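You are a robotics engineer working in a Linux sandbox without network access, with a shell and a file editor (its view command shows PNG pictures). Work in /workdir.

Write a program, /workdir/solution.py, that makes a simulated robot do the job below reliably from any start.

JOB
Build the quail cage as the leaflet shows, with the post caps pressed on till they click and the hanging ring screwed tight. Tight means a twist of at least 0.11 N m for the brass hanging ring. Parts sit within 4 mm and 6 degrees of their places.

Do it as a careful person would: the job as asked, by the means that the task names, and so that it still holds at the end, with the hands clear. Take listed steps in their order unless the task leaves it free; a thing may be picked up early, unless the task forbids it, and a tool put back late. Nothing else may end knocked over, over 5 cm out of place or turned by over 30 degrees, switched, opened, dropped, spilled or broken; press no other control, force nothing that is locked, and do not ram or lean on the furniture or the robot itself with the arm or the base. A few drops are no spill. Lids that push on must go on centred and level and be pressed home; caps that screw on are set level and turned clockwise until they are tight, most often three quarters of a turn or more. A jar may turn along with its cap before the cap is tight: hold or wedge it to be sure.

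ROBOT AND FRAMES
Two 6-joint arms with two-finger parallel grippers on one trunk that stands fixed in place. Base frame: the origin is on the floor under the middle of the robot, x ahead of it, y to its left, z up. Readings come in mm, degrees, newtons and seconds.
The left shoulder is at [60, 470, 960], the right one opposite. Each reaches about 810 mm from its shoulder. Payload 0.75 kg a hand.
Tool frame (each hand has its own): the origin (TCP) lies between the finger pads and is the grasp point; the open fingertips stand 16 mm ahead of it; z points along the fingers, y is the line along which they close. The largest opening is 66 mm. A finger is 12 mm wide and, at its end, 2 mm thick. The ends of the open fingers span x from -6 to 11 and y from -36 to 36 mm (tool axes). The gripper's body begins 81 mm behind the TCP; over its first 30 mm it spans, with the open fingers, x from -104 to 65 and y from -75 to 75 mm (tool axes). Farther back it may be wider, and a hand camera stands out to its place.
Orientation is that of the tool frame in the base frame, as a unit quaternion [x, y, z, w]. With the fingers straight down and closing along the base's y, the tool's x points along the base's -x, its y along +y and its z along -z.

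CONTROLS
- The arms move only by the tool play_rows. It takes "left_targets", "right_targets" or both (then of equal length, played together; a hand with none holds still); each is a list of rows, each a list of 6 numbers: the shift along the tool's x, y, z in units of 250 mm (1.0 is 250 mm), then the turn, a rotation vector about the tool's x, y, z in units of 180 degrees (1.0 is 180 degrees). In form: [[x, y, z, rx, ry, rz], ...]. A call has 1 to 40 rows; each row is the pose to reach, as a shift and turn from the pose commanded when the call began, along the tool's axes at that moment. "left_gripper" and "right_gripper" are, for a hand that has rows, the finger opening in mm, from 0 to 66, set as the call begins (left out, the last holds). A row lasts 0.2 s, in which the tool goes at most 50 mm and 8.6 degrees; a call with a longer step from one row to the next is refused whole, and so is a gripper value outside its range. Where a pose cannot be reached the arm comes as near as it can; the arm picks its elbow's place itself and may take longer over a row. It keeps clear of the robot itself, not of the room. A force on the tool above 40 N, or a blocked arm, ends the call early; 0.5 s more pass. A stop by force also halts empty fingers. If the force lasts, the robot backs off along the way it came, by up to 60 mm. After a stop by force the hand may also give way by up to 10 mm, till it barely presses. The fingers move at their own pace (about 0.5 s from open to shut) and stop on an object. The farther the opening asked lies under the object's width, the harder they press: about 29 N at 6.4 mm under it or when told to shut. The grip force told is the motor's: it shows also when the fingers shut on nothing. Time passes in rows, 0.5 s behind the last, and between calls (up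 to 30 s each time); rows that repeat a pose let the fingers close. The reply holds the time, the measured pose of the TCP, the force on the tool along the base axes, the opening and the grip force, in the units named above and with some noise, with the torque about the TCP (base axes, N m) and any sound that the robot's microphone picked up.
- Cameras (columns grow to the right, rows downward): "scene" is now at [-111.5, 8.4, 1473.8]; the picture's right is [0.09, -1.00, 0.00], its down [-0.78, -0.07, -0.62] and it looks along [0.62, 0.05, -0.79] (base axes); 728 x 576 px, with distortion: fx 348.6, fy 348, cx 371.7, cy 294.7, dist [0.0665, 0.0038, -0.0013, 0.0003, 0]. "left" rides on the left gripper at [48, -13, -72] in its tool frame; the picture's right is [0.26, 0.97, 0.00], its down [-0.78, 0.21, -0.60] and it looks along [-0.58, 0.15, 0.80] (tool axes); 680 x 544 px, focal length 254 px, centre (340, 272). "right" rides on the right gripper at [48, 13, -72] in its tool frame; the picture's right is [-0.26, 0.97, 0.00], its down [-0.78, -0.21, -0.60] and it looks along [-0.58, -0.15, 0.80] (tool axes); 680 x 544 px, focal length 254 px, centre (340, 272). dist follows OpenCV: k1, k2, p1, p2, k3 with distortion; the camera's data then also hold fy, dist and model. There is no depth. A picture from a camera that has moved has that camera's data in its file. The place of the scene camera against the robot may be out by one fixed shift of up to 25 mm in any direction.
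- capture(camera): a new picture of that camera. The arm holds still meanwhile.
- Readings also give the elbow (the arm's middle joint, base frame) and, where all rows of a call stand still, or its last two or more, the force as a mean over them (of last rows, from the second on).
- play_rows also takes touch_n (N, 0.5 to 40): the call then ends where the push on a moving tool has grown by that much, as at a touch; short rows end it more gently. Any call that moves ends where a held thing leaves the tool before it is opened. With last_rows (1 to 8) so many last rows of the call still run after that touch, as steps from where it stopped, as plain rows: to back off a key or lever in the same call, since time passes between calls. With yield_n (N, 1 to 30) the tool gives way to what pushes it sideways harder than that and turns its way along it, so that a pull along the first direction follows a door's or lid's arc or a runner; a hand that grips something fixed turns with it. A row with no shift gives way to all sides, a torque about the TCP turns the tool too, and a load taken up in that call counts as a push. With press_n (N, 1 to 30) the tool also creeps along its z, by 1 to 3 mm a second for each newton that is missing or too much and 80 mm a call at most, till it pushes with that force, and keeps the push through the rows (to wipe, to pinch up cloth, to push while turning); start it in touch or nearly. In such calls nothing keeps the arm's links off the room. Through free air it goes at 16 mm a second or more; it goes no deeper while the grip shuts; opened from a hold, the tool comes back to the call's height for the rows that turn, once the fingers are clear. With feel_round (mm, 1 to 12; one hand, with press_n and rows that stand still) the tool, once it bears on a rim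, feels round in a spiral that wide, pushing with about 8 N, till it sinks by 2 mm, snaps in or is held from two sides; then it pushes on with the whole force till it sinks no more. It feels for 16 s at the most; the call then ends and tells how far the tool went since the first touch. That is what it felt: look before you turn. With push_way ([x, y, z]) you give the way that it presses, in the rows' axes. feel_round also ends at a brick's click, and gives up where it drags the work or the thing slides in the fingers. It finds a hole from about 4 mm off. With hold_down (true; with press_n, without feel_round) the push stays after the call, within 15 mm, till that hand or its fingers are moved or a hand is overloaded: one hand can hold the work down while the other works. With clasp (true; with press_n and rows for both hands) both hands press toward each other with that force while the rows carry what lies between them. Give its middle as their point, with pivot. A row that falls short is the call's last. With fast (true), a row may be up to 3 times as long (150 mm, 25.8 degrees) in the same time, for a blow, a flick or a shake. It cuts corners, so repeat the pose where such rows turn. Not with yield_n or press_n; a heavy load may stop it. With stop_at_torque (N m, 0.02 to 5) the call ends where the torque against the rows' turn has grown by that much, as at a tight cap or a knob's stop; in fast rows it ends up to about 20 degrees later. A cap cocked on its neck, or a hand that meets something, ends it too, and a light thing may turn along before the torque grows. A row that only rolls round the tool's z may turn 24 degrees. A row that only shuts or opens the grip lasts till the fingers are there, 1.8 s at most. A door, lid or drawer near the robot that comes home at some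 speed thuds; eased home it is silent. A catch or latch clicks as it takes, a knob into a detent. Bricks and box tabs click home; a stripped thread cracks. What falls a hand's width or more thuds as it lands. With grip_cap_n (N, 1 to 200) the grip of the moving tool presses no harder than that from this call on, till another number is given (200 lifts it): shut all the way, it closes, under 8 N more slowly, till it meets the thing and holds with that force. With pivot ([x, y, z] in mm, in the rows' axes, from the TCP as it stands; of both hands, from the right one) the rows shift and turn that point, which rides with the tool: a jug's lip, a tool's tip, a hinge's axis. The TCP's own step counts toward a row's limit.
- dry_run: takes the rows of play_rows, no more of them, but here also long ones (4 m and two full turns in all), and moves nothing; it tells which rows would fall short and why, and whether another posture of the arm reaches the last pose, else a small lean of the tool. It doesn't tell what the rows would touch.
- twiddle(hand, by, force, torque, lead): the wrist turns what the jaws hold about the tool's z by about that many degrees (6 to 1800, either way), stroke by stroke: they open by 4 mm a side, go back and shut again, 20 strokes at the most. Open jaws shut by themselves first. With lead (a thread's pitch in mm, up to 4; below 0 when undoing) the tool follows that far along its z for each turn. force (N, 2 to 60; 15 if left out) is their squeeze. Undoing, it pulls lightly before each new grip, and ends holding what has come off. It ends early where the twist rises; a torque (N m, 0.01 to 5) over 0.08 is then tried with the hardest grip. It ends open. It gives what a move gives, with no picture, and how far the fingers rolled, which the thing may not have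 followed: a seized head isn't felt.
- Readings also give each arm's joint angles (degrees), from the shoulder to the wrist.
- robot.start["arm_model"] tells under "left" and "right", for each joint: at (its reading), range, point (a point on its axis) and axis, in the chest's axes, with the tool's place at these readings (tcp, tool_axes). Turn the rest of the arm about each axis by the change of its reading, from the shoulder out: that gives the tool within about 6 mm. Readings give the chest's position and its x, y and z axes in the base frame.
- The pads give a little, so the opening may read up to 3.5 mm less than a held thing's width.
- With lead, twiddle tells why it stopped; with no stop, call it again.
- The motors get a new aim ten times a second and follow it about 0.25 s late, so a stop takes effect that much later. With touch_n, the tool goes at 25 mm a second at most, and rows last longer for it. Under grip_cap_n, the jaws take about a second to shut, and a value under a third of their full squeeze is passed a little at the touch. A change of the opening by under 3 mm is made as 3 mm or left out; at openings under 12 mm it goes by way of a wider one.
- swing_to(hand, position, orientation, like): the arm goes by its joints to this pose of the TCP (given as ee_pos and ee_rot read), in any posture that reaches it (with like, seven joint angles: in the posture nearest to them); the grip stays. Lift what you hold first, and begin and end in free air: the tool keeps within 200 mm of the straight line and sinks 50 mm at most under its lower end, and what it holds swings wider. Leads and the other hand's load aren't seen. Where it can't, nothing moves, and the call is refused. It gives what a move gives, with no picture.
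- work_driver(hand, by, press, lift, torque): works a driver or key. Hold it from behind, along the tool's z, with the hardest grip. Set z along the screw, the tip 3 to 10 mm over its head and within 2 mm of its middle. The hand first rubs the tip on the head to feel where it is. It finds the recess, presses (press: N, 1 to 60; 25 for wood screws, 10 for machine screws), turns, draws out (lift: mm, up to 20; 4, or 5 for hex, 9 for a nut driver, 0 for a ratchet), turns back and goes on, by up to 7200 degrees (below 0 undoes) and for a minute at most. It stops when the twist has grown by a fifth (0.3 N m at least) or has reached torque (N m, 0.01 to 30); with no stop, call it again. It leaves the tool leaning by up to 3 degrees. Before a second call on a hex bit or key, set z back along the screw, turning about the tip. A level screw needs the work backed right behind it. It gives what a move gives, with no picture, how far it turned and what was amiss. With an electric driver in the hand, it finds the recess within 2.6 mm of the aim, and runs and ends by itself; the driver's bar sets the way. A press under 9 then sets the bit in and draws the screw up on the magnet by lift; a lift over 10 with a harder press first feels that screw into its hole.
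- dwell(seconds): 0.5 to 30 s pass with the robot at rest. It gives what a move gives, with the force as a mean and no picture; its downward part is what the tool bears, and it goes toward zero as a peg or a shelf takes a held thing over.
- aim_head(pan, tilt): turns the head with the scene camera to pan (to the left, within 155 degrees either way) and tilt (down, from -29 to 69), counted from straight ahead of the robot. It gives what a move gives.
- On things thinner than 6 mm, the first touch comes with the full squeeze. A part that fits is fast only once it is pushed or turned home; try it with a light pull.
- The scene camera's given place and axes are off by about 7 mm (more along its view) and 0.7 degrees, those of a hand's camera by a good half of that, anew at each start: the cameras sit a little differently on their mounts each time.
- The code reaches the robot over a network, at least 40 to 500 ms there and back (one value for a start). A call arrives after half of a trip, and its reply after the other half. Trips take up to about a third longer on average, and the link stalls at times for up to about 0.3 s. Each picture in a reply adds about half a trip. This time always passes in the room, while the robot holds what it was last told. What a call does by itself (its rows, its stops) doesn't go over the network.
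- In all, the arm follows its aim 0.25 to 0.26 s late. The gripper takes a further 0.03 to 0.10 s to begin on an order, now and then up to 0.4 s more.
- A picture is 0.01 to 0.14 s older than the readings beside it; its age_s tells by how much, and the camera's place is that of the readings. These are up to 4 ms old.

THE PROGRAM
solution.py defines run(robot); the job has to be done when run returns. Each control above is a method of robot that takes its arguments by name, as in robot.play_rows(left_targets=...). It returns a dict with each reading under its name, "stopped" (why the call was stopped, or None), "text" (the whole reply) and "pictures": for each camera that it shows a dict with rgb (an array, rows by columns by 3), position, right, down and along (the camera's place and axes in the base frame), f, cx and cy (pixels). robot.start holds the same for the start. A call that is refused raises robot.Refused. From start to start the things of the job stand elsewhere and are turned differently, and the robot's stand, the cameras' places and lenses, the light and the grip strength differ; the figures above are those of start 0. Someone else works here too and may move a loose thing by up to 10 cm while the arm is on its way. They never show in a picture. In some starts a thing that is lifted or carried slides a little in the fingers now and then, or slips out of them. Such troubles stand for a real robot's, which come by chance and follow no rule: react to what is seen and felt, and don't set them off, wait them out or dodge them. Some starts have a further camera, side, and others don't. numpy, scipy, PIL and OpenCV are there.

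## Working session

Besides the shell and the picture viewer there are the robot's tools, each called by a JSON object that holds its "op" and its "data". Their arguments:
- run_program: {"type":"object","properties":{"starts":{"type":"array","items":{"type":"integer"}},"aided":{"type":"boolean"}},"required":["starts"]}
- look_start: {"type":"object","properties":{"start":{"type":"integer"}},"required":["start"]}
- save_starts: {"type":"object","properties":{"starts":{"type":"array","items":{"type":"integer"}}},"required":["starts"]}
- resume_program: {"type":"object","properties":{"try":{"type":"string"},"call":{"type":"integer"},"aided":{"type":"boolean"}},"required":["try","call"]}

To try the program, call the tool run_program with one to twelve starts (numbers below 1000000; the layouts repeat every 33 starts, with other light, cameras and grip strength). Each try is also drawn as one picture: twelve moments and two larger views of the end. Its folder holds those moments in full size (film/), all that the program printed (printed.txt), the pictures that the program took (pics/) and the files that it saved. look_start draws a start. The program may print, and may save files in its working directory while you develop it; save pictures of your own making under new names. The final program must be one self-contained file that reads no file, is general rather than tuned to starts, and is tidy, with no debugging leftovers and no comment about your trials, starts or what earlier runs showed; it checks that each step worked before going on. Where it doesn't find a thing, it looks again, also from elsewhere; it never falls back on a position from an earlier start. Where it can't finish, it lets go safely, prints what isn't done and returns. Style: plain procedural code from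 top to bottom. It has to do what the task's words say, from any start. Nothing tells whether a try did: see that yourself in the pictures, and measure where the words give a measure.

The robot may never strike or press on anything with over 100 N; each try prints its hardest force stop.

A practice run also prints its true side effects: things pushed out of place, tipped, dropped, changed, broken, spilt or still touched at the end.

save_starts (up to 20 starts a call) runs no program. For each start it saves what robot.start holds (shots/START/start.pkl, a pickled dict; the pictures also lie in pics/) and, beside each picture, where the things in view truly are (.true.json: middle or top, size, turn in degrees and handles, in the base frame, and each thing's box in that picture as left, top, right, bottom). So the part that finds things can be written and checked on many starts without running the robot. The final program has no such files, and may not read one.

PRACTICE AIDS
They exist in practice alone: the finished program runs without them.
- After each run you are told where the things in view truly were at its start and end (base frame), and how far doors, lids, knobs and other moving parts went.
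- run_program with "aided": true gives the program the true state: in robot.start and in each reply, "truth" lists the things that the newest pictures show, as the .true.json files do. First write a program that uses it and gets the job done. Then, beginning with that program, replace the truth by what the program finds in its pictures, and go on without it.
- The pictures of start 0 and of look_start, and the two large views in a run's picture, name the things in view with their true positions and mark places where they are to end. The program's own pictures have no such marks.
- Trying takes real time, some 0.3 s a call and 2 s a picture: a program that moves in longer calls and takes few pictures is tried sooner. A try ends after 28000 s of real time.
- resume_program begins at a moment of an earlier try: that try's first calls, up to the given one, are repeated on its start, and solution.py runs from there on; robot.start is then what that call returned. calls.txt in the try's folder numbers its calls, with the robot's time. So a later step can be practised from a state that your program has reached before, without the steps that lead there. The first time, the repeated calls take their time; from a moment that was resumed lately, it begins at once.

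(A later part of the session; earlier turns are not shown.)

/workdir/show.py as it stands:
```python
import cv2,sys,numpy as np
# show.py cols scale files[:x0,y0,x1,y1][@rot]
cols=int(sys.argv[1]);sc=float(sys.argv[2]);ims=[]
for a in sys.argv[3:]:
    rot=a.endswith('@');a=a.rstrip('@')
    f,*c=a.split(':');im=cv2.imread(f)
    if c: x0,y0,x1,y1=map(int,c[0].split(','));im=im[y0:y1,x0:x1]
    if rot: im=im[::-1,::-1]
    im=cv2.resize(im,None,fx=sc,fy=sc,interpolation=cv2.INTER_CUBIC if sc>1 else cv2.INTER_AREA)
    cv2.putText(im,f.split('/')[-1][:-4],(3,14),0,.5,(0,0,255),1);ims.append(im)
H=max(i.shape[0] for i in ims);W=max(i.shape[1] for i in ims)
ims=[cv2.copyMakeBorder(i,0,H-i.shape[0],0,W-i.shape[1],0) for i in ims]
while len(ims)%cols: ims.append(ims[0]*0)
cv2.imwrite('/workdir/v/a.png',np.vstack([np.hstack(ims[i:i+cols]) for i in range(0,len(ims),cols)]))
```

```bash
cd /workdir; cat dev/t2.py dev/hook.py dev/lg.py dev/off.py; cat src/f_find.py
```

```text
def dev_run(robot):
    STOP=os.environ.get('STOP','@STOP@');DV.quiet=@QUIET@
    if not RESUME:
        begin(robot);survey()
        for h in HANDS:say(h,W.x[W.arm[h].offset],W.x[W.bodies[h+' base'].block],W.x[W.bodies[h+' eye'].block])
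        say('racks',where('racks')[:2,3],'floor',where('floor')[:2,3],round(yaw_of(where('floor'))),'site',W.site[:2,3],round(yaw_of(W.site)))
    if STOP=='survey':return
    if 'floor' not in W.placed:
        make_room();attempt(draw_floor);W.placed.append('floor')
    if STOP=='floor':return
    build()
# ---- development instrumentation (never in the final file)
import pickle,time,traceback,os
np.set_printoptions(precision=2,suppress=True,linewidth=200)
DV=SimpleNamespace(n=0,log=[],truth={},last={},t0=time.time(),quiet=False)
class Proxy:
    def __init__(s,r):s.r=r;s.start=r.start;s.Refused=r.Refused
    def __getattr__(s,k):
        def f(**a):
            r=getattr(s.r,k)(**a);DV.n+=1
            if r.get('truth'):
                DV.truth=r['truth']
                for t in DV.truth:
                    if sum(w in t['name'] for w in('floor','cup','dish','gate','door','roof','ring')):
                        o=DV.last.get(t['name']);DV.last[t['name']]=t
                        if o and (norm(np.subtract(o['centre'],t['centre']))>6 or abs(wrap(o['yaw']-t['yaw']))>6) and not any(a.held and TN[kind(a.held)] in t['name'] for a in W.arm.values()):say('MOVED',t['name'],o['centre'],o['yaw'],t['centre'],t['yaw'])
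            if r.get('stopped'):say('STOPPED',k,r['stopped'])
            t=r.get('text','')
            for w in('heard','click','thud','crack','sound'):
                if w in t:say('SOUND',[l for l in t.split('\n') if w in l]);break
            return r
        return f
_print=print
def say(*a):
    with open('log.txt','a') as f:_print(f'[{DV.n} {getattr(W,"reply",{}).get("clock",0):.0f}s]',*a,file=f)
def print(*a,**k):say('PRINT',*a);_print(f'[{DV.n}]',*a,flush=True)
def off6(M,G):return np.r_[(M-G)[:3,3],turn_of(M[:3,:3]@G[:3,:3].T)].round(1)
def wrap_(name,after=None,before=None):
    f=globals()[name]
    def g(*a,**k):
        b=before(*a,**k) if before else None
        r=f(*a,**k)
        if after:after(r,b,*a,**k)
        return r
    globals()[name]=g
def overlay(pic,names=None,sc=1):
    im=cv2.resize(np.clip(pic.rgb,0,255).astype(np.uint8)[:,:,::-1],None,fx=sc,fy=sc,interpolation=cv2.INTER_CUBIC);C=where(pic.eye);w=solids();b=arm_balls_seen(pic.camera)
    for n in names or [n for n in W.bodies if known(n)]:
        v=visible_edges(pic,C,n,where(n),w,b)
        if not len(v.u):continue
        o,c=edge_offsets(pic,v,1.)
        for p,ok in zip(v.u,(c>0)&(abs(o)<1)):cv2.circle(im,tuple(int(a) for a in np.rint((p+.5)*sc-.5)),1 if sc>1 else 0,(0,255,0) if ok else (255,0,255),-1)
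    return im
def state():return {k:v for k,v in vars(W).items() if k not in('robot','shapes','grasps','pics','reply')}
def ck(tag):
    pickle.dump((DV.n,state()),open(f'ck_{DV.n}.pkl','wb'));say('CK',tag,'wall %.0f cpu %.0f'%(time.time()-DV.t0,time.process_time()))
TN=dict(floor='floor',roof='roof',dish='dish',blue='blue',yellow='yellow',post='corner post',wall='wall',gate='gate',door='door',cap='cap',ring='ring')
def tr(names):
    out=[]
    for n in names:
        if not known(n) or len(names)>8:continue
        h=W.shapes[kind(n)].hull;c=carry(where(n),(h.min(0)+h.max(0))/2)
        T=[t for t in DV.truth if TN[kind(n)] in t['name']]
        if T:
            t=min(T,key=lambda t:norm(c-t['centre']))
            if norm(c-t['centre'])<40:out.append(f"{n}{(c-t['centre']).round(1)}t{t['tilt']}/{np.degrees(np.arccos(min(where(n)[2,2],1))):.1f}")
    if out:say('      est-true',*out)
def _look(r,b,cams,names,suspects=()):
    say('look',''.join(c[0] for c in cams),' '.join(f"{k.replace(' ','')}={v*100:.0f}" for k,v in r.items() if v is not None),*[f'{n}:{off6(where(n),M)}' for n,M in b[0].items() if abs(off6(where(n),M)).max()>1.5 and len(names)<12])
    tr(names)
    for i,p in enumerate(W.pics):
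        k=DV.n-len(W.pics)+1+i;cv2.imwrite(f'o_{k:04d}.jpg',overlay(p,list(r),2),[1,75])
    open(f'st_{DV.n}.pkl','wb').write(pickle.dumps((DV.n,pickle.loads(b[1]),cams,names,suspects)))
wrap_('shift',lambda r,b,n,*a:say('    try slid',n,off6(where(n),b)),lambda n,*a:where(n))
wrap_('look',_look,lambda cams,names,suspects=():({n:where(n) for n in names},pickle.dumps(state())))
def _disc(r,b,pic,names):
    new=[n for n in b if known(n)]
    if b:say('  discover',pic.camera,*[f'{n}{where(n)[:3,3].round()}' for n in new],'scans',*DV.scans)
    DV.scans=[]
DV.scans=[]
wrap_('discover',_disc,lambda pic,names:missing(names))
wrap_('scan',lambda r,b,pic,n,s:r[0] and DV.scans.append(f'{n[:3]}{r[0]*100:.0f}'))
def _drive(r,b,hand,path,pace=0,opening=None,free=True):
    a=W.arm[hand];DV.log.append((DV.n,hand,b,a.q.copy(),a.aim.copy(),a.way.copy(),free,a.held,path[-1]-joint_error(hand),W.reply[hand+'_force'],W.reply[hand+'_wrist_torque']))
    if not DV.quiet:say(' ',hand[0],forward(hand,path[-1])[:3,3].round(1),'err',off6(where(hand),forward(hand,path[-1])),'F',W.reply[hand+'_force'],'' if free else 'c')
wrap_('drive',_drive,lambda hand,*a,**k:(W.arm[hand].q.copy(),W.arm[hand].aim.copy()))
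wrap_('set_fingers',lambda r,b,h,o:say('  fingers',o,W.arm[h].opening,W.reply[h+'_finger_force']))
wrap_('anchor',lambda r,b,h:say('  anchor',h,W.arm[h].q-W.arm[h].aim))
wrap_('plan',lambda c,b,job,*a:say('plan',job.name,c and (c.hand,float(round(c.cost,2)),'tilt',int(np.degrees(np.arccos(-c.grasp.pose[2,2]))+.5),'w',c.grasp.width,c.grasp.point,'drop',c.drop)))
wrap_('press',lambda r,b,h,t,f:say('  pressed',f,off6(where(h),t),W.reply[h+'_force'],W.arm[h].opening,'clicks',W.clicks))
wrap_('presser',lambda r,b,n:say('presser',r[0],int(np.degrees(np.arccos(-r[1].pose[2,2]))+.5)))
wrap_('roll_to',lambda r,b,h,*a,**k:say('  roll',a,k,r,'q5 %.0f'%W.arm[h].q[5],off6(where(h),b)[:3],W.reply[h+'_wrist_torque'],W.reply[h+'_force']),lambda h,*a,**k:where(h))
wrap_('misfit',lambda r,b,j:say('  misfit',j.name,np.round(r,1)))
wrap_('lower',lambda r,b,*a:say('  lowered to %.1f'%r))
wrap_('attempt',None,lambda f,*a:ck(f.__name__+' '+' '.join(str(getattr(x,'name',x)) for x in a)))
def run(robot):
    _dog(DOG);robot=Proxy(robot)
    try:
        if RESUME:
            DV.n,st=pickle.load(open(RESUME,'rb'));vars(W).update(st);W.robot=robot;W.shapes=make_shapes();W.grasps=make_grasps();W.reply=robot.start
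        dev_run(robot)
        print('FINISHED')
    except Exception as e:say(traceback.format_exc());print("END",repr(e))
    finally:
        pickle.dump(DV.log,open('log.pkl','wb'));ck('end')
import sys,re,glob,numpy as np
run,a,b=sys.argv[1],int(sys.argv[2]),int(sys.argv[3]);mv='m' in sys.argv[4:];out=[]
for l in open(glob.glob(f'/workdir/runs/{run}')[0]+'/log.txt'):
    m=re.match(r'\[(\d+) \d+s\] *(.*)',l)
    if not m or not a<=int(m[1])<=b:continue
    t=re.sub(r' +',' ',m[2]).replace('[ ','[').replace(' ]',']')
    if re.match(r'[lr] \[',t) and not mv or t.startswith(('anchor','plan')) and 'p' not in sys.argv[4:] and not mv:continue
    if t.startswith('fingers') and not mv and not t.startswith('fingers 0'):continue
    if t.startswith('est-true'):
        E=[(n,np.array(list(map(float,v.split()))),tt) for n,v,tt in re.findall(r'(\w+(?: \d)?)\[(.*?)\](t\S+)',t[9:])];f=[e for e in E if e[0]=='floor']
        out[-1]+=' |'+(f' F{f[0][1][:2]}' if f else '')+''.join(f' {n}{(v-(f[0][1] if f else 0)).round(1)}{tt}' for k,(n,v,tt) in enumerate(E) if n!='floor' and(k==len(E)-1 or abs(v-(f[0][1] if f else 0)).max()>2.5));out[-1]=re.sub(r' +',' ',out[-1]);continue
    if t.startswith('look'):t=re.sub(r'racks=\d+ ','',t[5:]).replace('post','p').replace('floor','f').replace('wall','w')
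    if t.startswith('CK'):t=t.split(' wall ')[0] if 'place wall' not in t else t
    out.append(m[1]+' '+t[:230])
print('\n'.join(out))
# offline helpers on top of the real core
import sys,glob,json,pickle,os,time
os.environ['OMP_NUM_THREADS']='1'
for f in sorted(glob.glob('/workdir/src/*.py')): exec(compile(open(f).read(),f,'exec'))
np.set_printoptions(precision=2,suppress=True,linewidth=200)
def loadpic(f):
    d=json.load(open(f[:-4]+'.json'));d['rgb']=cv2.imread(f)[:,:,::-1].copy();return d
def truth(st):
    T={}
    for f in sorted(glob.glob(f'/workdir/shots/{st}/pics/*.true.json')):
        for t in json.load(open(f))['things']:T[t['name'],tuple(t['centre'])]=t
    return list(T.values())
def overlay(pic,names=None,sc=1):
    im=cv2.resize(np.clip(pic.rgb,0,255).astype(np.uint8)[:,:,::-1],None,fx=sc,fy=sc,interpolation=cv2.INTER_CUBIC);C=where(pic.eye);w=solids();b=arm_balls_seen(pic.camera)
    for n in names or [n for n in W.bodies if known(n)]:
        v=visible_edges(pic,C,n,where(n),w,b)
        if not len(v.u):continue
        o,c=edge_offsets(pic,v,1.)
        for p,ok in zip(v.u,(c>0)&(abs(o)<1)):cv2.circle(im,tuple(int(a) for a in np.rint((p+.5)*sc-.5)),1 if sc>1 else 0,(0,255,0) if ok else (255,0,255),-1)
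    cs=cv2.findContours(cv2.resize(pic.hidden.astype(np.uint8),None,fx=sc,fy=sc),cv2.RETR_LIST,cv2.CHAIN_APPROX_NONE)[0];cv2.drawContours(im,cs,-1,(0,255,255),1)
    return im
def sheet(ims,cols,f='/workdir/v/a.png'):
    H=max(i.shape[0] for i in ims);Wd=max(i.shape[1] for i in ims);ims=[cv2.copyMakeBorder(i,0,H-i.shape[0],0,Wd-i.shape[1],0) for i in ims]
    while len(ims)%cols:ims.append(ims[0]*0)
    cv2.imwrite(f,np.vstack([np.hstack(ims[i:i+cols]) for i in range(0,len(ims),cols)]))
def rectify(pic,C,o,ax,ay,xr,yr,sc=6,grid=10):
    xs=np.arange(xr[0],xr[1],1/sc);ys=np.arange(yr[1],yr[0],-1/sc);X,Y=np.meshgrid(xs,ys)
    u=project(pic,C,np.array(o)+X[...,None]*np.array(ax)+Y[...,None]*np.array(ay)).astype(np.float32)
    im=np.clip(cv2.remap(pic.rgb,u,None,cv2.INTER_CUBIC)*1.25,0,255).astype(np.uint8)[:,:,::-1].copy();g=im.copy()
    for x in range(-(-xr[0]//grid)*grid,xr[1],grid):k=int(round((x-xr[0])*sc));cv2.line(g,(k,0),(k,9999),(0,255,0),1);cv2.putText(im,str(x),(k+1,10),0,.35,(0,255,255));cv2.putText(g,str(x),(k+1,10),0,.35,(0,255,255))
    for y in range(-(-yr[0]//grid)*grid,yr[1],grid):k=int(round((yr[1]-y)*sc));cv2.line(g,(0,k),(9999,k),(0,255,0),1);cv2.putText(im,str(y),(0,k-1),0,.35,(0,255,255));cv2.putText(g,str(y),(0,k-1),0,.35,(0,255,255))
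    return cv2.addWeighted(im,.7,g,.3,0)
def from_truth(st):
    begin(SimpleNamespace(start=pickle.load(open(f'/workdir/shots/{st}/start.pkl','rb'))));T=truth(st);load_truth(T,.3);return T
def feed(f,opening=66):
    h=f.split('_')[-1][:-4];d=loadpic(f);q=backward(h,camera_pose(d)@inv(W.arm[h].mount));note_joints(h,q);W.arm[h].opening=opening
    o=OTHER[h];W.arm[o].q=np.array([-30,-30,100,0,90,0.])
    return develop(h,d)
exec(open('/workdir/dev/tru.py').read())
def rundir(run):return glob.glob(f'/workdir/runs/{run}')[0] if glob.glob(f'/workdir/runs/{run}') else glob.glob(f'/workdir/runs/{run}*')[0]
def picfiles(d):
    caps=[int(l.split()[0]) for l in open(d+'/calls.txt') if 'capture' in l];fs=[f for f in sorted(glob.glob(d+'/pics/*.png')) if '/000_' not in f]
    return dict(zip(caps[::-1],fs[::-1]))
def serve(d,n,cams):
    F=picfiles(d);P={c:loadpic(F[n-len(cams)+1+i]) for i,c in enumerate(cams)}
    W.robot=SimpleNamespace(capture=lambda camera:dict(pictures=P))
def load_ck(run,n=None):
    d=rundir(run);n=n or max(int(f.split('_')[-1][:-4]) for f in glob.glob(d+'/ck_*.pkl'))
    vars(W).update(pickle.load(open(f'{d}/ck_{n}.pkl','rb'))[1]);W.shapes=make_shapes();W.grasps=make_grasps();W.pics=[]
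def load_state(run,n):
    """state saved before the look that ended with call n; redoes that look and returns its shares"""
    d=rundir(run);n,st,cams,names,suspects=pickle.load(open(f'{d}/st_{n}.pkl','rb'));vars(W).update(st);W.shapes=make_shapes();W.grasps=make_grasps()
    serve(d,n,cams);return look(cams,names,suspects)
def looks(run):return sorted(int(f.split('_')[-1][:-4]) for f in glob.glob(rundir(run)+'/st_*.pkl'))
def crop(pic,name,R=45,size=300,over=True):
    C=where(pic.eye);m=middle_ball(name,where(name))[0,:3];u0=project(pic,C,m);r=pic.f*R/max((m-C[:3,3])@C[:3,2],30);sc=size/2/r
    im=cv2.warpAffine(np.clip(pic.rgb,0,255).astype(np.uint8)[:,:,::-1].copy(),np.array([[sc,0,size/2-sc*u0[0]],[0,sc,size/2-sc*u0[1]]]),(size,size),flags=cv2.INTER_CUBIC)
    v=visible_edges(pic,C,name,where(name),solids(),arm_balls_seen(pic.camera))
    if len(v.u) and over:
        o,c=edge_offsets(pic,v,1.)
        for u,ok in zip(v.u,(c>0)&(abs(o)<1)):cv2.circle(im,tuple(((u-u0)*sc+size/2).astype(int).tolist()),1,(0,255,0) if ok else (255,0,255),-1)
    return im
# ---------------------------------------------------------------- finding things

TABLE_TOP = np.array([[240.0, -600.0], [770.0, 630.0]])  # corners of the part that is searched, in the racks' frame
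LYING = {"cap": pose([-15, 0, 9.7], turn([0, 86.2, 0])), "ring": pose([-22, 0, 15.5], turn([0, 105.5, 0])) @ flat(0, 0, 0, 90),
         "post": pose([-75, 0, 11], turn([0, 90, 0])),
         **{name: pose([0, h / 2, 3], turn([90, 0, 0])) for name, h in PANEL_HEIGHT.items()}}
STANDING = {"floor": 360, "roof": 90, "ring": 180, "cap": 0, "dish": 0, "blue": 0, "yellow": 0}  # looks alike after
TINTS = dict(floor="walnut", roof="crimson", dish="sand", blue="blue", yellow="yellow", cap="brass", ring="brass",
             post="walnut", wall="beech", gate="red", door="teal")
CUBE = np.array([corner + z * UP for corner in QUARTERS for z in (-1, 1)])
DRUM = np.vstack([spokes(12) + z * UP for z in (-1, 1)])


def missing(names):
    return [name for name in names if not known(name)]


def breadth(name):
    """The greatest extent of a part."""
    return np.ptp(W.shapes[kind(name)].hull, axis=0).max()


def covered(pic, C):
    """Mask of the pixels that known things, the fingers or the other arm cover."""
    mask, world = pic.hidden.astype(np.uint8), solids()
    hulls = [middle + ((DRUM if round_ else CUBE) * (half + 2.5)) @ axes.T
             for middle, axes, half, round_ in zip(world.middle, world.axes, world.half, world.round)]
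    hulls += [ball[:3] + ball[3] * spokes(8) @ C[:3, :3].T for ball in arm_balls_seen(pic.camera)]
    for hull in hulls:
        if ((hull - C[:3, 3]) @ C[:3, 2]).max() > 10:
            cv2.fillConvexPoly(mask, cv2.convexHull(np.clip(project(pic, C, hull), -9000, 9000).astype(np.int32)), 1)
    return cv2.dilate(mask, np.ones((3, 3), np.uint8)) > 0


def blobs(pic, name):
    """Places on the table where the picture shows the part's colour and no known thing explains it."""
    C, grey = where(pic.eye), np.diff(np.log(np.add(COLOURS["table"], 8)))
    tint = np.diff(np.log(np.maximum(cv2.GaussianBlur(pic.rgb, (0, 0), 0.8), 0) + 8), axis=2) - grey
    wanted = np.diff(np.log(np.add(COLOURS[TINTS[kind(name)]], 8))) - grey
    along = tint @ unit(wanted)
    mask = (along > 0.45 * norm(wanted)) & (along > 0.88 * norm(tint, axis=2)) & (pic.rgb.max(2) > 35)
    rows, columns = np.nonzero(mask & ~covered(pic, C))
    points = carry(inv(where("racks")), back_project(pic, C, np.c_[columns, rows], TABLE + 15))[:, :2]
    on_table, mask = ((points > TABLE_TOP[0] - 15) & (points < TABLE_TOP[1])).all(1), np.zeros(mask.shape, np.uint8)
    mask[rows[on_table], columns[on_table]] = 1
    _, _, stats, middles = cv2.connectedComponentsWithStats(cv2.morphologyEx(mask, cv2.MORPH_CLOSE, np.ones((3, 3))))
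    spots = back_project(pic, C, middles[1:], TABLE + 15)
    sides = np.sqrt(stats[1:, 4]) * ((spots - C[:3, 3]) @ C[:3, 2]) / pic.f
    return [spots[k] for k in np.argsort(-sides)[:6] if sides[k] > 0.17 * breadth(name) and stats[k + 1, 4] > 6]


def shifts_within(reach_x, reach_y, step):
    return np.array([(x, y, 0) for x in np.arange(-reach_x, reach_x + step, step)
                     for y in np.arange(-reach_y, reach_y + step, step)])


def best_shift(pic, C, view, shifts, blur, count):
    """The best score of a view's edges over these shifts in the room, and that shift."""
    view = thinned(view, count)
    scores = edge_scores(pic, view, project(pic, C, view.points + shifts[:, None]), blur).mean(1)
    return scores.max(), shifts[scores.argmax()]


def scan(pic, name, spot):
    """Tries the part in each way that it can lie near a spot. Returns the best score and pose."""
    C, size, balls = where(pic.eye), breadth(name), arm_balls_seen(pic.camera)
    scale = (spot - C[:3, 3]) @ C[:3, 2] / pic.f
    if size / scale < 19:
        return 0, None
    blur = 1 if size / scale < 45 else 2 if size / scale < 130 else 4
    step, best = max(1.6 * blur * scale, size / 40), (0, None)
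    rests = [(LYING[kind(name)], 360)] if kind(name) in LYING else []
    rests += [(pose(FLOOR * (name == "floor") * UP), STANDING[kind(name)])] if kind(name) in STANDING else []
    shifts = shifts_within(0.2 * size + 8, 0.2 * size + 8, step)
    for rest, period in rests:
        for yaw in np.arange(0, period + 1e-3, np.degrees(2 * step / size)):
            put(name, None, flat(*spot[:2], TABLE, yaw) @ rest, np.zeros(6))
            view = visible_edges(pic, C, name, where(name), solids(), balls)
            if len(view.u) >= 16:
                score, shift = best_shift(pic, C, view, shifts, blur, 80)
                best = max(best, (score, pose(shift) @ where(name)), key=lambda guess: guess[0])
    W.bodies[name].present = False
    return best


def discover(pic, names):
    """Looks for the missing ones of these parts in a picture, first where they rested last. Returns the spots of
    their colours."""
    spots, guesses = [], []
    for name in missing(names):
        for parent, local in W.rests.get(name, ()):
            if not known(name) and (parent is not None or vacant(name, local)):
                put(name, parent, local, NUDGE if parent is None else np.ones(6))
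                W.bodies[name].present = found(fit(pic, name, 0.55), 0.55) and agreement(name) > 10
    for name in {kind(name): name for name in missing(names)}.values():
        for spot in blobs(pic, name):
            spots.append(spot)
            guesses.append((*scan(pic, name, spot), kind(name)))
    for score, M, sort in sorted(guesses, key=lambda guess: -guess[0]):
        wanted = [name for name in missing(names) if kind(name) == sort]
        if score > 0.4 and wanted and vacant(wanted[0], M):
            far = 40 if pic.camera == "scene" else 5
            put(wanted[0], None, M, [far, far, 0.2, 0.1, 0.1, 5])
            W.bodies[wanted[0]].present = found(fit(pic, wanted[0], 0.55), 0.55)
    return spots


def middle_ball(name, M):
    points = W.shapes[kind(name)].hull
    return np.array([[*carry(M, (points.min(0) + points.max(0)) / 2), 2]])


def vacant(name, M):
    """Whether no known thing lies where this part is thought to be."""
    ball = middle_ball(name, M)
    return gaps(solids(), ball)[0] > 0 and all(
        norm((middle_ball(other, where(other)) - ball)[0, :2]) > (breadth(name) + breadth(other)) / 3
        for other in SMALL if known(other) and name in SMALL)


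def find_racks(pic):
    """Finds the racks, with the posts and panels on them, in a picture of the scene camera."""
    put("racks", None, flat(25, 40, TABLE), np.zeros(6))
    put("leaflet", "racks", pose([700, -32, 0], turn([0, 17, 0])), np.zeros(6))
    for name, slot in zip(POSTS + PANELS, POST_SLOTS + PANEL_SLOTS):
        put(name, "racks", slot, [0.4, 0.4, 0.1, 0.8, 0.8, 1.2] if name in POSTS else [0.6, 1.2, 0.1, 0.1, 1, 0.4])
    C, names = where(pic.eye), ["racks"] + POSTS + PANELS
    for shifts, blur in ((shifts_within(120, 220, 7), 2), (shifts_within(14, 14, 2), 1)):
        score, shift = best_shift(pic, C, joint_view(pic, C, names), shifts, blur, 300)
        put("racks", None, pose(shift) @ where("racks"), [40, 40, 0.1, 0, 0, 0.1])
    return score > 0.25 and found(fit(pic, "racks", 0.4), 0.4)


def cells_seen(pic, C, cells):
    u, near = project(pic, C, cells), norm(cells - C[:3, 3], axis=1) < 430
    k = np.clip(u, 0, pic.size - 1).astype(int)
    return near & inside(pic, u, 25) & ((cells - C[:3, 3]) @ C[:3, 2] > 60) & ~covered(pic, C)[k[:, 1], k[:, 0]]


def in_full_view(pic, name):
    C, hull = where(pic.eye), carry(where(name), W.shapes[kind(name)].hull)
    clear = first_hits(C[:3, 3], hull, solids(without=name), arm_balls_seen(pic.camera))[0]
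    distance = norm(hull - C[:3, 3], axis=1)
    return (inside(pic, project(pic, C, hull), 15) & (clear > distance) & (distance < 380)).mean() > 0.9


def go_over(hands, cells, weight):
    """Takes one of these hands to where its camera sees most of the weighted cells, and returns that hand."""
    world, options = solids(), []
    for hand in hands:
        arm, other, now = W.arm[hand], other_balls(hand), angles(hand)
        chance = weight * (norm(cells - SHOULDER[hand], axis=1) < 800) + 1e-9
        for cell in W.dice.choice(cells, 10, p=chance / chance.sum()):
            for q in viewpoints(hand, cell, world, other, (220, 390), (45, 88), 3):
                worth = weight[cells_seen(arm.lens, forward(hand, q) @ arm.mount, cells)].sum()
                options.append((worth / (1 + np.abs(q - now).sum() / 600 + 0.5 * strain(q)), hand, q))
    for _, hand, q in sorted(options, key=lambda option: -option[0])[:8]:
        path = route(hand, q, 66)
        if path is not None:
            drive(hand, path, opening=66)
            return hand
    raise Trouble("no way to a view of the table")


def hunt(names, hints=(), first=()):
    """Looks over the table until these parts are found, first near the hints and first with the hands first."""
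    cells = carry(where("racks"), shifts_within(*np.ptp(TABLE_TOP, axis=0) / 2, 16) + [*TABLE_TOP.mean(0), 12])
    cells = cells[gaps(solids(), np.c_[cells, np.full(len(cells), 5)]) > 0]
    fresh, liked, hints = np.ones(len(cells)), np.ones(len(cells)), list(hints)
    for count in range(len(first) + 12):
        if not missing(names) and count >= len(first):
            return
        for hint in hints:
            liked = np.maximum(liked, 40 * np.exp(-0.5 * (norm((cells - hint)[:, :2], axis=1) / 30) ** 2))
        free = [hand for hand in HANDS if not W.arm[hand].held]
        hand = go_over(first[count:count + 1] or free, cells, fresh * liked)
        parts = [name for name in PARTS if known(name) and family_line(name)[-1] not in HANDS]
        shares, pic = look([hand], parts), W.pics[0]
        hints = []
        if unsure(hand) < 8:
            for name in set(names) & set(parts) - set(POSTS + PANELS):
                if shares[name] is not None and not found(shares[name]):
                    loosen(name, 2 * NUDGE)
                    W.bodies[name].present = found(fit(pic, name)) or not in_full_view(pic, name)
            hints = discover(pic, names)
            fresh[cells_seen(pic, where(pic.eye), cells)] *= 0.08
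    if missing(names):
        raise Trouble("not found: " + ", ".join(missing(names)))
```

```bash
cd /workdir; ls runs | tail -15; python3 dev/lg.py 014_start2 660 800 | head -90
```

```text
012_start22
012_start31
012_start6
013_start2
014_start0
014_start12
014_start15
014_start18
014_start2
014_start21
014_start25
014_start4
014_start7
014_start9
015_start7
660 rl f=38 dish=88 blue=64 yellow=76 p0=51 p1=59 p3=55 gate=88 gate:[0.1 2.7 -0.4 0.2 -0.2 -0.1]
672 lowered to 40.3
676 try slid gate [-2.2 -1.8 -1.3 0. -3.3 -0.4]
676 rl f=70 dish=10 blue=10 yellow=18 p0=30 p1=33 p3=46 gate=80 f:[9.6 3. 0. -0. 0. 0.6] dish:[10. 3. 0. -0. 0. 0.6] blue:[9.2 2.6 0. 0. 0. 0.6] yellow:[9.2 3.4 0. -0. 0. 0.6] p 0:[8.8 3.9 0. -0. 0. 0.6] p 1:[8.8 2.2 0. -0. -0. 0.6] p
676 misfit gate [6.1 4.9]
676 misfit gate [6.1 4.9]
676 misfit gate [6.1 4.9]
679 try slid floor [-13.8 0.8 0. 0. -0. -1.5]
679 try slid gate [0.3 -0.7 -12. -0. -0. 0.]
679 l f=83 dish=54 blue=43 yellow=56 p0=85 gate=40 f:[-13.1 -4.6 -0.3 -0.3 0. -0.3] dish:[-13.3 -4.7 -0.1 -0.3 0.1 -0.3] blue:[-12.9 -4.5 -0.5 -0.3 0. -0.3] yellow:[-12.9 -4.8 -0.6 -0.4 0. -0.3] p 0:[-12.6 -4.7 -0.8 -0.5 0.6 -0.4] p 1
681 try slid gate [0.3 1.8 -1.4 -0.1 -1.9 0.7]
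681 l f=44 dish=64 blue=45 yellow=68 p0=80 gate=94 gate:[0.2 -0.1 0.9 -4.3 -0.3 0.2]
688 fingers 0 0.0 22.2
688 discover left scans
688 PRINT Trying again: the fingers missed the gate
692 l roof=98 door=45 ring=54 cap0=75
692 discover left scans
695 l f=29 roof=67 p0=47 door=16 w0=75 dish=88 blue=64 yellow=94 ring=58 cap3=0
695 discover left scans
699 r roof=42 cap1=55 cap3=0
699 discover right scans
702 l f=13 door=55 ring=43
702 discover left scans
705 r roof=85 cap1=51 cap2=62 cap3=0
705 discover right scans
707 r roof=33
707 discover right scans
709 l f=71 roof=82 door=41
709 discover left scans
712 r f=29 roof=4 p0=43 p2=87 p3=47 door=23 w0=41 w1=73 cap0=85 cap3=0
712 discover right scans
714 l f=26 door=51 blue=41 yellow=39
714 discover left gate[327. 137. 763.] scans
714 misfit gate [3.5 1.9]
714 misfit gate [3.5 1.9]
714 misfit gate [3.5 1.9]
714 CK place door
714 misfit door [249.8 68.9]
714 misfit door [249.8 68.9]
714 misfit door [249.8 68.9]
717 try slid floor [2.8 1.7 0. 0. -0. -0.5]
717 try slid door [-0. -1.4 -2.3 -1.6 -0. 0.]
717 l f=11 door=39
719 try slid door [0.8 1. -2.7 -2.7 0.1 -0.3]
719 l f=16 door=59 door:[-1.4 -0. -3.5 -2.6 0.6 0.1]
726 fingers 0 2.7 33.0
728 try slid door [-0.5 0.9 3.5 3. 0. 0.4]
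728 l f=27 door=67 door:[-2.2 0.2 0.2 0.7 0.5 0.4]
732 rl f=60 dish=86 blue=67 yellow=89 p0=80 p1=61 p2=70 p3=44 door=73 f:[1.6 0. 0. 0.1 -0. -0.2] blue:[1.7 0.2 0. 0. -0. -0.1] yellow:[1.7 -0. 0.1 0.1 -0. -0.1] p 0:[2. -0.3 0.1 0.4 0.7 -0.1] p 1:[2. 0.3 0. -0.2 1.3 -0.5] door:[3.9 0.
735 rl f=62 dish=83 blue=68 yellow=77 p0=80 p1=60 p2=67 p3=18 door=73
748 lowered to 0.6
752 rl f=47 dish=76 blue=60 yellow=73 p0=81 p1=59 p2=72 p3=56 door=87
752 misfit door [0.8 0.7]
752 misfit door [0.8 0.7]
752 misfit door [0.8 0.7]
752 CK place roof
752 misfit roof [682. 168.5]
752 misfit roof [682. 168.5]
752 misfit roof [682. 168.5]
755 r roof=76
757 r roof=66
763 fingers 0 25.7 32.9
765 r roof=71 roof:[-1.2 1.8 -0.3 -1. -0.2 1.1]
769 lr f=40 p0=57 p1=17 p2=75 roof=71 f:[-2.2 -0.1 0. -0. -0. 1.5] blue:[-3.2 -1.1 -0. -0. -0. 1.5] yellow:[-3.2 0.8 0. -0. -0. 1.5] p 0:[-4.4 2.1 0. 0. -0.2 1.7] p 1:[-4.3 -2.3 -0. -0. -0. 1.5] p 2:[0.1 2.1 0.1 0. -0.2 1.5] p 3:[0.1 
772 lr f=42 p0=49 p1=18 p2=88 roof=57
782 lowered to 4.0
786 lr f=64 p0=45 p1=33 p2=67 roof=66 f:[-1.3 -1.6 0.1 0. 0.1 -1.9] dish:[-2.4 -1.6 0.1 0. 0.1 -1.9] blue:[0. -0.3 0.1 0. 0.1 -1.9] yellow:[0. -2.7 0.1 0. 0.1 -1.9] p 0:[1.7 -4.5 0. -0.4 0.4 -1.8] p 1:[1.5 1.2 0.2 0. 0. -1.9] p 2:[-4.
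786 misfit roof [2.7 2.6]
786 misfit roof [2.7 2.6]
786 misfit roof [2.7 2.6]
786 CK place_cap
786 misfit cap 0 [387.7 198.4]
786 misfit cap 0 [387.7 198.4]
786 misfit cap 0 [387.7 198.4]
791 l cap0=72
793 try slid cap 0 [7.4 3.4 0. 0. 0. -2.7]
793 l cap0=82 cap 0:[8.3 3.6 -0.1 0. -0. -1.]
796 PRINT Trying again: the left arm is held up
798 misfit cap 0 [394.8 198.5]
798 misfit cap 0 [394.8 198.5]
798 misfit cap 0 [394.8 198.5]
800 try slid cap 0 [30.3 9.9 0. -0. 0. 3.]
800 l cap0=53 cap 0:[31.2 9.8 -0. 0. -0. 1.3]
```

```bash
cd /workdir; ls runs/014_start2/o_06[5-9]*.jpg | head -30; python3 show.py 2 0.55 runs/014_start2/o_0659.jpg runs/014_start2/o_0660.jpg runs/014_start2/o_0675.jpg runs/014_start2/o_0676.jpg; cat src/c_see.py | sed -n 1,140p
```

```text
runs/014_start2/o_0653.jpg
runs/014_start2/o_0656.jpg
runs/014_start2/o_0657.jpg
runs/014_start2/o_0659.jpg
runs/014_start2/o_0660.jpg
runs/014_start2/o_0675.jpg
runs/014_start2/o_0676.jpg
runs/014_start2/o_0679.jpg
runs/014_start2/o_0681.jpg
runs/014_start2/o_0692.jpg
runs/014_start2/o_0695.jpg
runs/014_start2/o_0699.jpg
# ---------------------------------------------------------------- the filter

JOINT_OFFSET = np.array([0.8, 0.8, 0.8, 2.2, 2.2, 2.0])  # standard deviations before anything is seen
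JOINT_PLAY = np.array([0.14, 0.14, 0.16, 0.22, 0.3, 0.22])  # what changes from one posture to the next


def new_block(spread):
    """Appends unknowns with these standard deviations to the filter and returns their slice."""
    block = slice(len(W.x), len(W.x) + len(spread))
    W.x = np.r_[W.x, np.zeros(len(spread))]
    W.P = np.pad(W.P, (0, len(spread)))
    W.P[block, block] = np.diag(np.square(spread))
    return block


def kind(name):
    return name.split()[0]


def known(name):
    return name in W.bodies and W.bodies[name].present


def put(name, parent, local, spread):
    """Notes that a body lies at this pose on its parent: a body, a hand or None, the room."""
    if name not in W.bodies:
        W.bodies[name] = SimpleNamespace(block=new_block(spread))
    body = W.bodies[name]
    body.parent, body.local, body.present = parent, local, kind(name) in W.shapes
    W.x[body.block] = W.P[body.block, :] = W.P[:, body.block] = 0
    loosen(name, spread)


def loosen(name, spread):
    block = W.bodies[name].block
    W.P[block, block] += np.diag(np.square(spread))


def shift(name, local, spread):
    """Notes that a body has moved to about this pose on its parent."""
    W.bodies[name].local, W.x[W.bodies[name].block] = local, 0
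    loosen(name, spread)


def belief():
    return W.x.copy(), W.P.copy(), {name: body.local for name, body in W.bodies.items()}, W.shares


def believe(x, P, poses, shares):
    W.x, W.P, W.shares = x.copy(), P.copy(), shares
    for name, local in poses.items():
        W.bodies[name].local = local


def joint_error(hand):
    return W.x[W.arm[hand].offset] + W.x[W.arm[hand].play]


def angles(hand):
    """The true joint angles, as far as they are known."""
    return W.arm[hand].q + joint_error(hand)


def locate(name):
    """True pose of a body, hand or camera, and its twist for a unit change of each unknown."""
    if name is None:
        return np.eye(4), np.zeros((6, len(W.x)))
    if name in HANDS:
        arm, J = W.arm[name], locate(name + " base")[1]
        tool, points, axes = links(name, angles(name))
        J[:, arm.offset] = J[:, arm.play] = twists(points, axes)
        return tool, J
    body, M = W.bodies[name], where(name)
    parent, J = locate(body.parent)
    J[:, body.block] = np.hstack([np.vstack([parent[:3, :3], np.zeros((3, 3))]), twists(M[:3, 3], parent[:3, :3].T)])
    return M, J


def where(name):
    if name is None:
        return np.eye(4)
    if name in HANDS:
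        return forward(name, angles(name))
    body = W.bodies[name]
    change = W.x[body.block]
    return where(body.parent) @ pose(body.local[:3, 3] + change[:3], turn(change[3:]) @ body.local[:3, :3])


def note_joints(hand, q):
    """Takes in new joint angles; the farther the arm went, the less is known of its play."""
    arm = W.arm[hand]
    kept = np.exp(-np.abs(q - arm.q).sum() / 60)
    W.x[arm.play] *= kept
    W.P[arm.play, :] *= kept
    W.P[:, arm.play] *= kept
    W.P[arm.play, arm.play] += np.diag(JOINT_PLAY ** 2 * (1 - kept ** 2))
    arm.q = q


# ---------------------------------------------------------------- pictures and rays

FINGER_HULLS = ([(-1, 0, 16), (6.4, 0, 16), (8.7, 2, 16), (-3, 2, 16), (-27, 7, -56), (-16, 32, -56),
                 (21, 32, -50), (30, 6, -50)],
                [(x, y, z) for y in (4, 38) for x, z in ((26, -36), (35, -42), (35, -54), (27, -75), (-27, -75),
                                                         (-27, -50))])
FINGER_EDGES = (((6.4, 0.03, 16), (-1, 0.03, 16), (0, -1, 1)), ((-1, 0.03, 16), (-17.6, 4.66, -30), (-1, -1, 0)),
                ((8.66, 2.04, 16), (13.9, 13.53, -10), (1, 1, 0)))  # from, to, way out; y counts from the pad


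def camera_pose(data):
    u, _, vt = np.linalg.svd(np.array([data["right"], data["down"], data["along"]]).T)
    return pose(data["position"], u @ vt)


def project(pic, C, points):
    local = (points - C[:3, 3]) @ C[:3, :3]
    return local[..., :2] / np.maximum(local[..., 2:], 1.0) * pic.f + pic.centre


def back_project(pic, C, pixels, height):
    rays = np.c_[(np.reshape(pixels, (-1, 2)) - pic.centre) / pic.f, np.ones(np.size(pixels) // 2)] @ C[:3, :3].T
    return C[:3, 3] + rays * (height - C[2, 3]) / np.minimum(rays[:, 2:], -1e-3)


def lens_of(camera, data):
    """A picture without its pixels."""
    return SimpleNamespace(camera=camera, eye=camera + " eye", f=data["f"], size=np.array(data["rgb"].shape[1::-1]),
                           centre=np.array([data["cx"], data["cy"]]) - 0.5, hidden=None, slopes={})


def finger_mask(pic):
    mask = np.zeros(pic.size[::-1], np.uint8)
    if pic.camera in HANDS:
        mount, half = inv(where(pic.camera)) @ where(pic.eye), W.arm[pic.camera].opening / 2
        for hull in FINGER_HULLS:
            for side in (-1, 1):
                u = project(pic, mount, (np.array(hull) + [0, half, 0]) * [1, side, 1])
                cv2.fillConvexPoly(mask, cv2.convexHull(np.clip(u, -4000, 4000).astype(np.int32)), 1)
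        mask[-60:] = 1  # the gripper's body may show here
    return cv2.dilate(mask, np.ones((7, 7), np.uint8)) > 0
```

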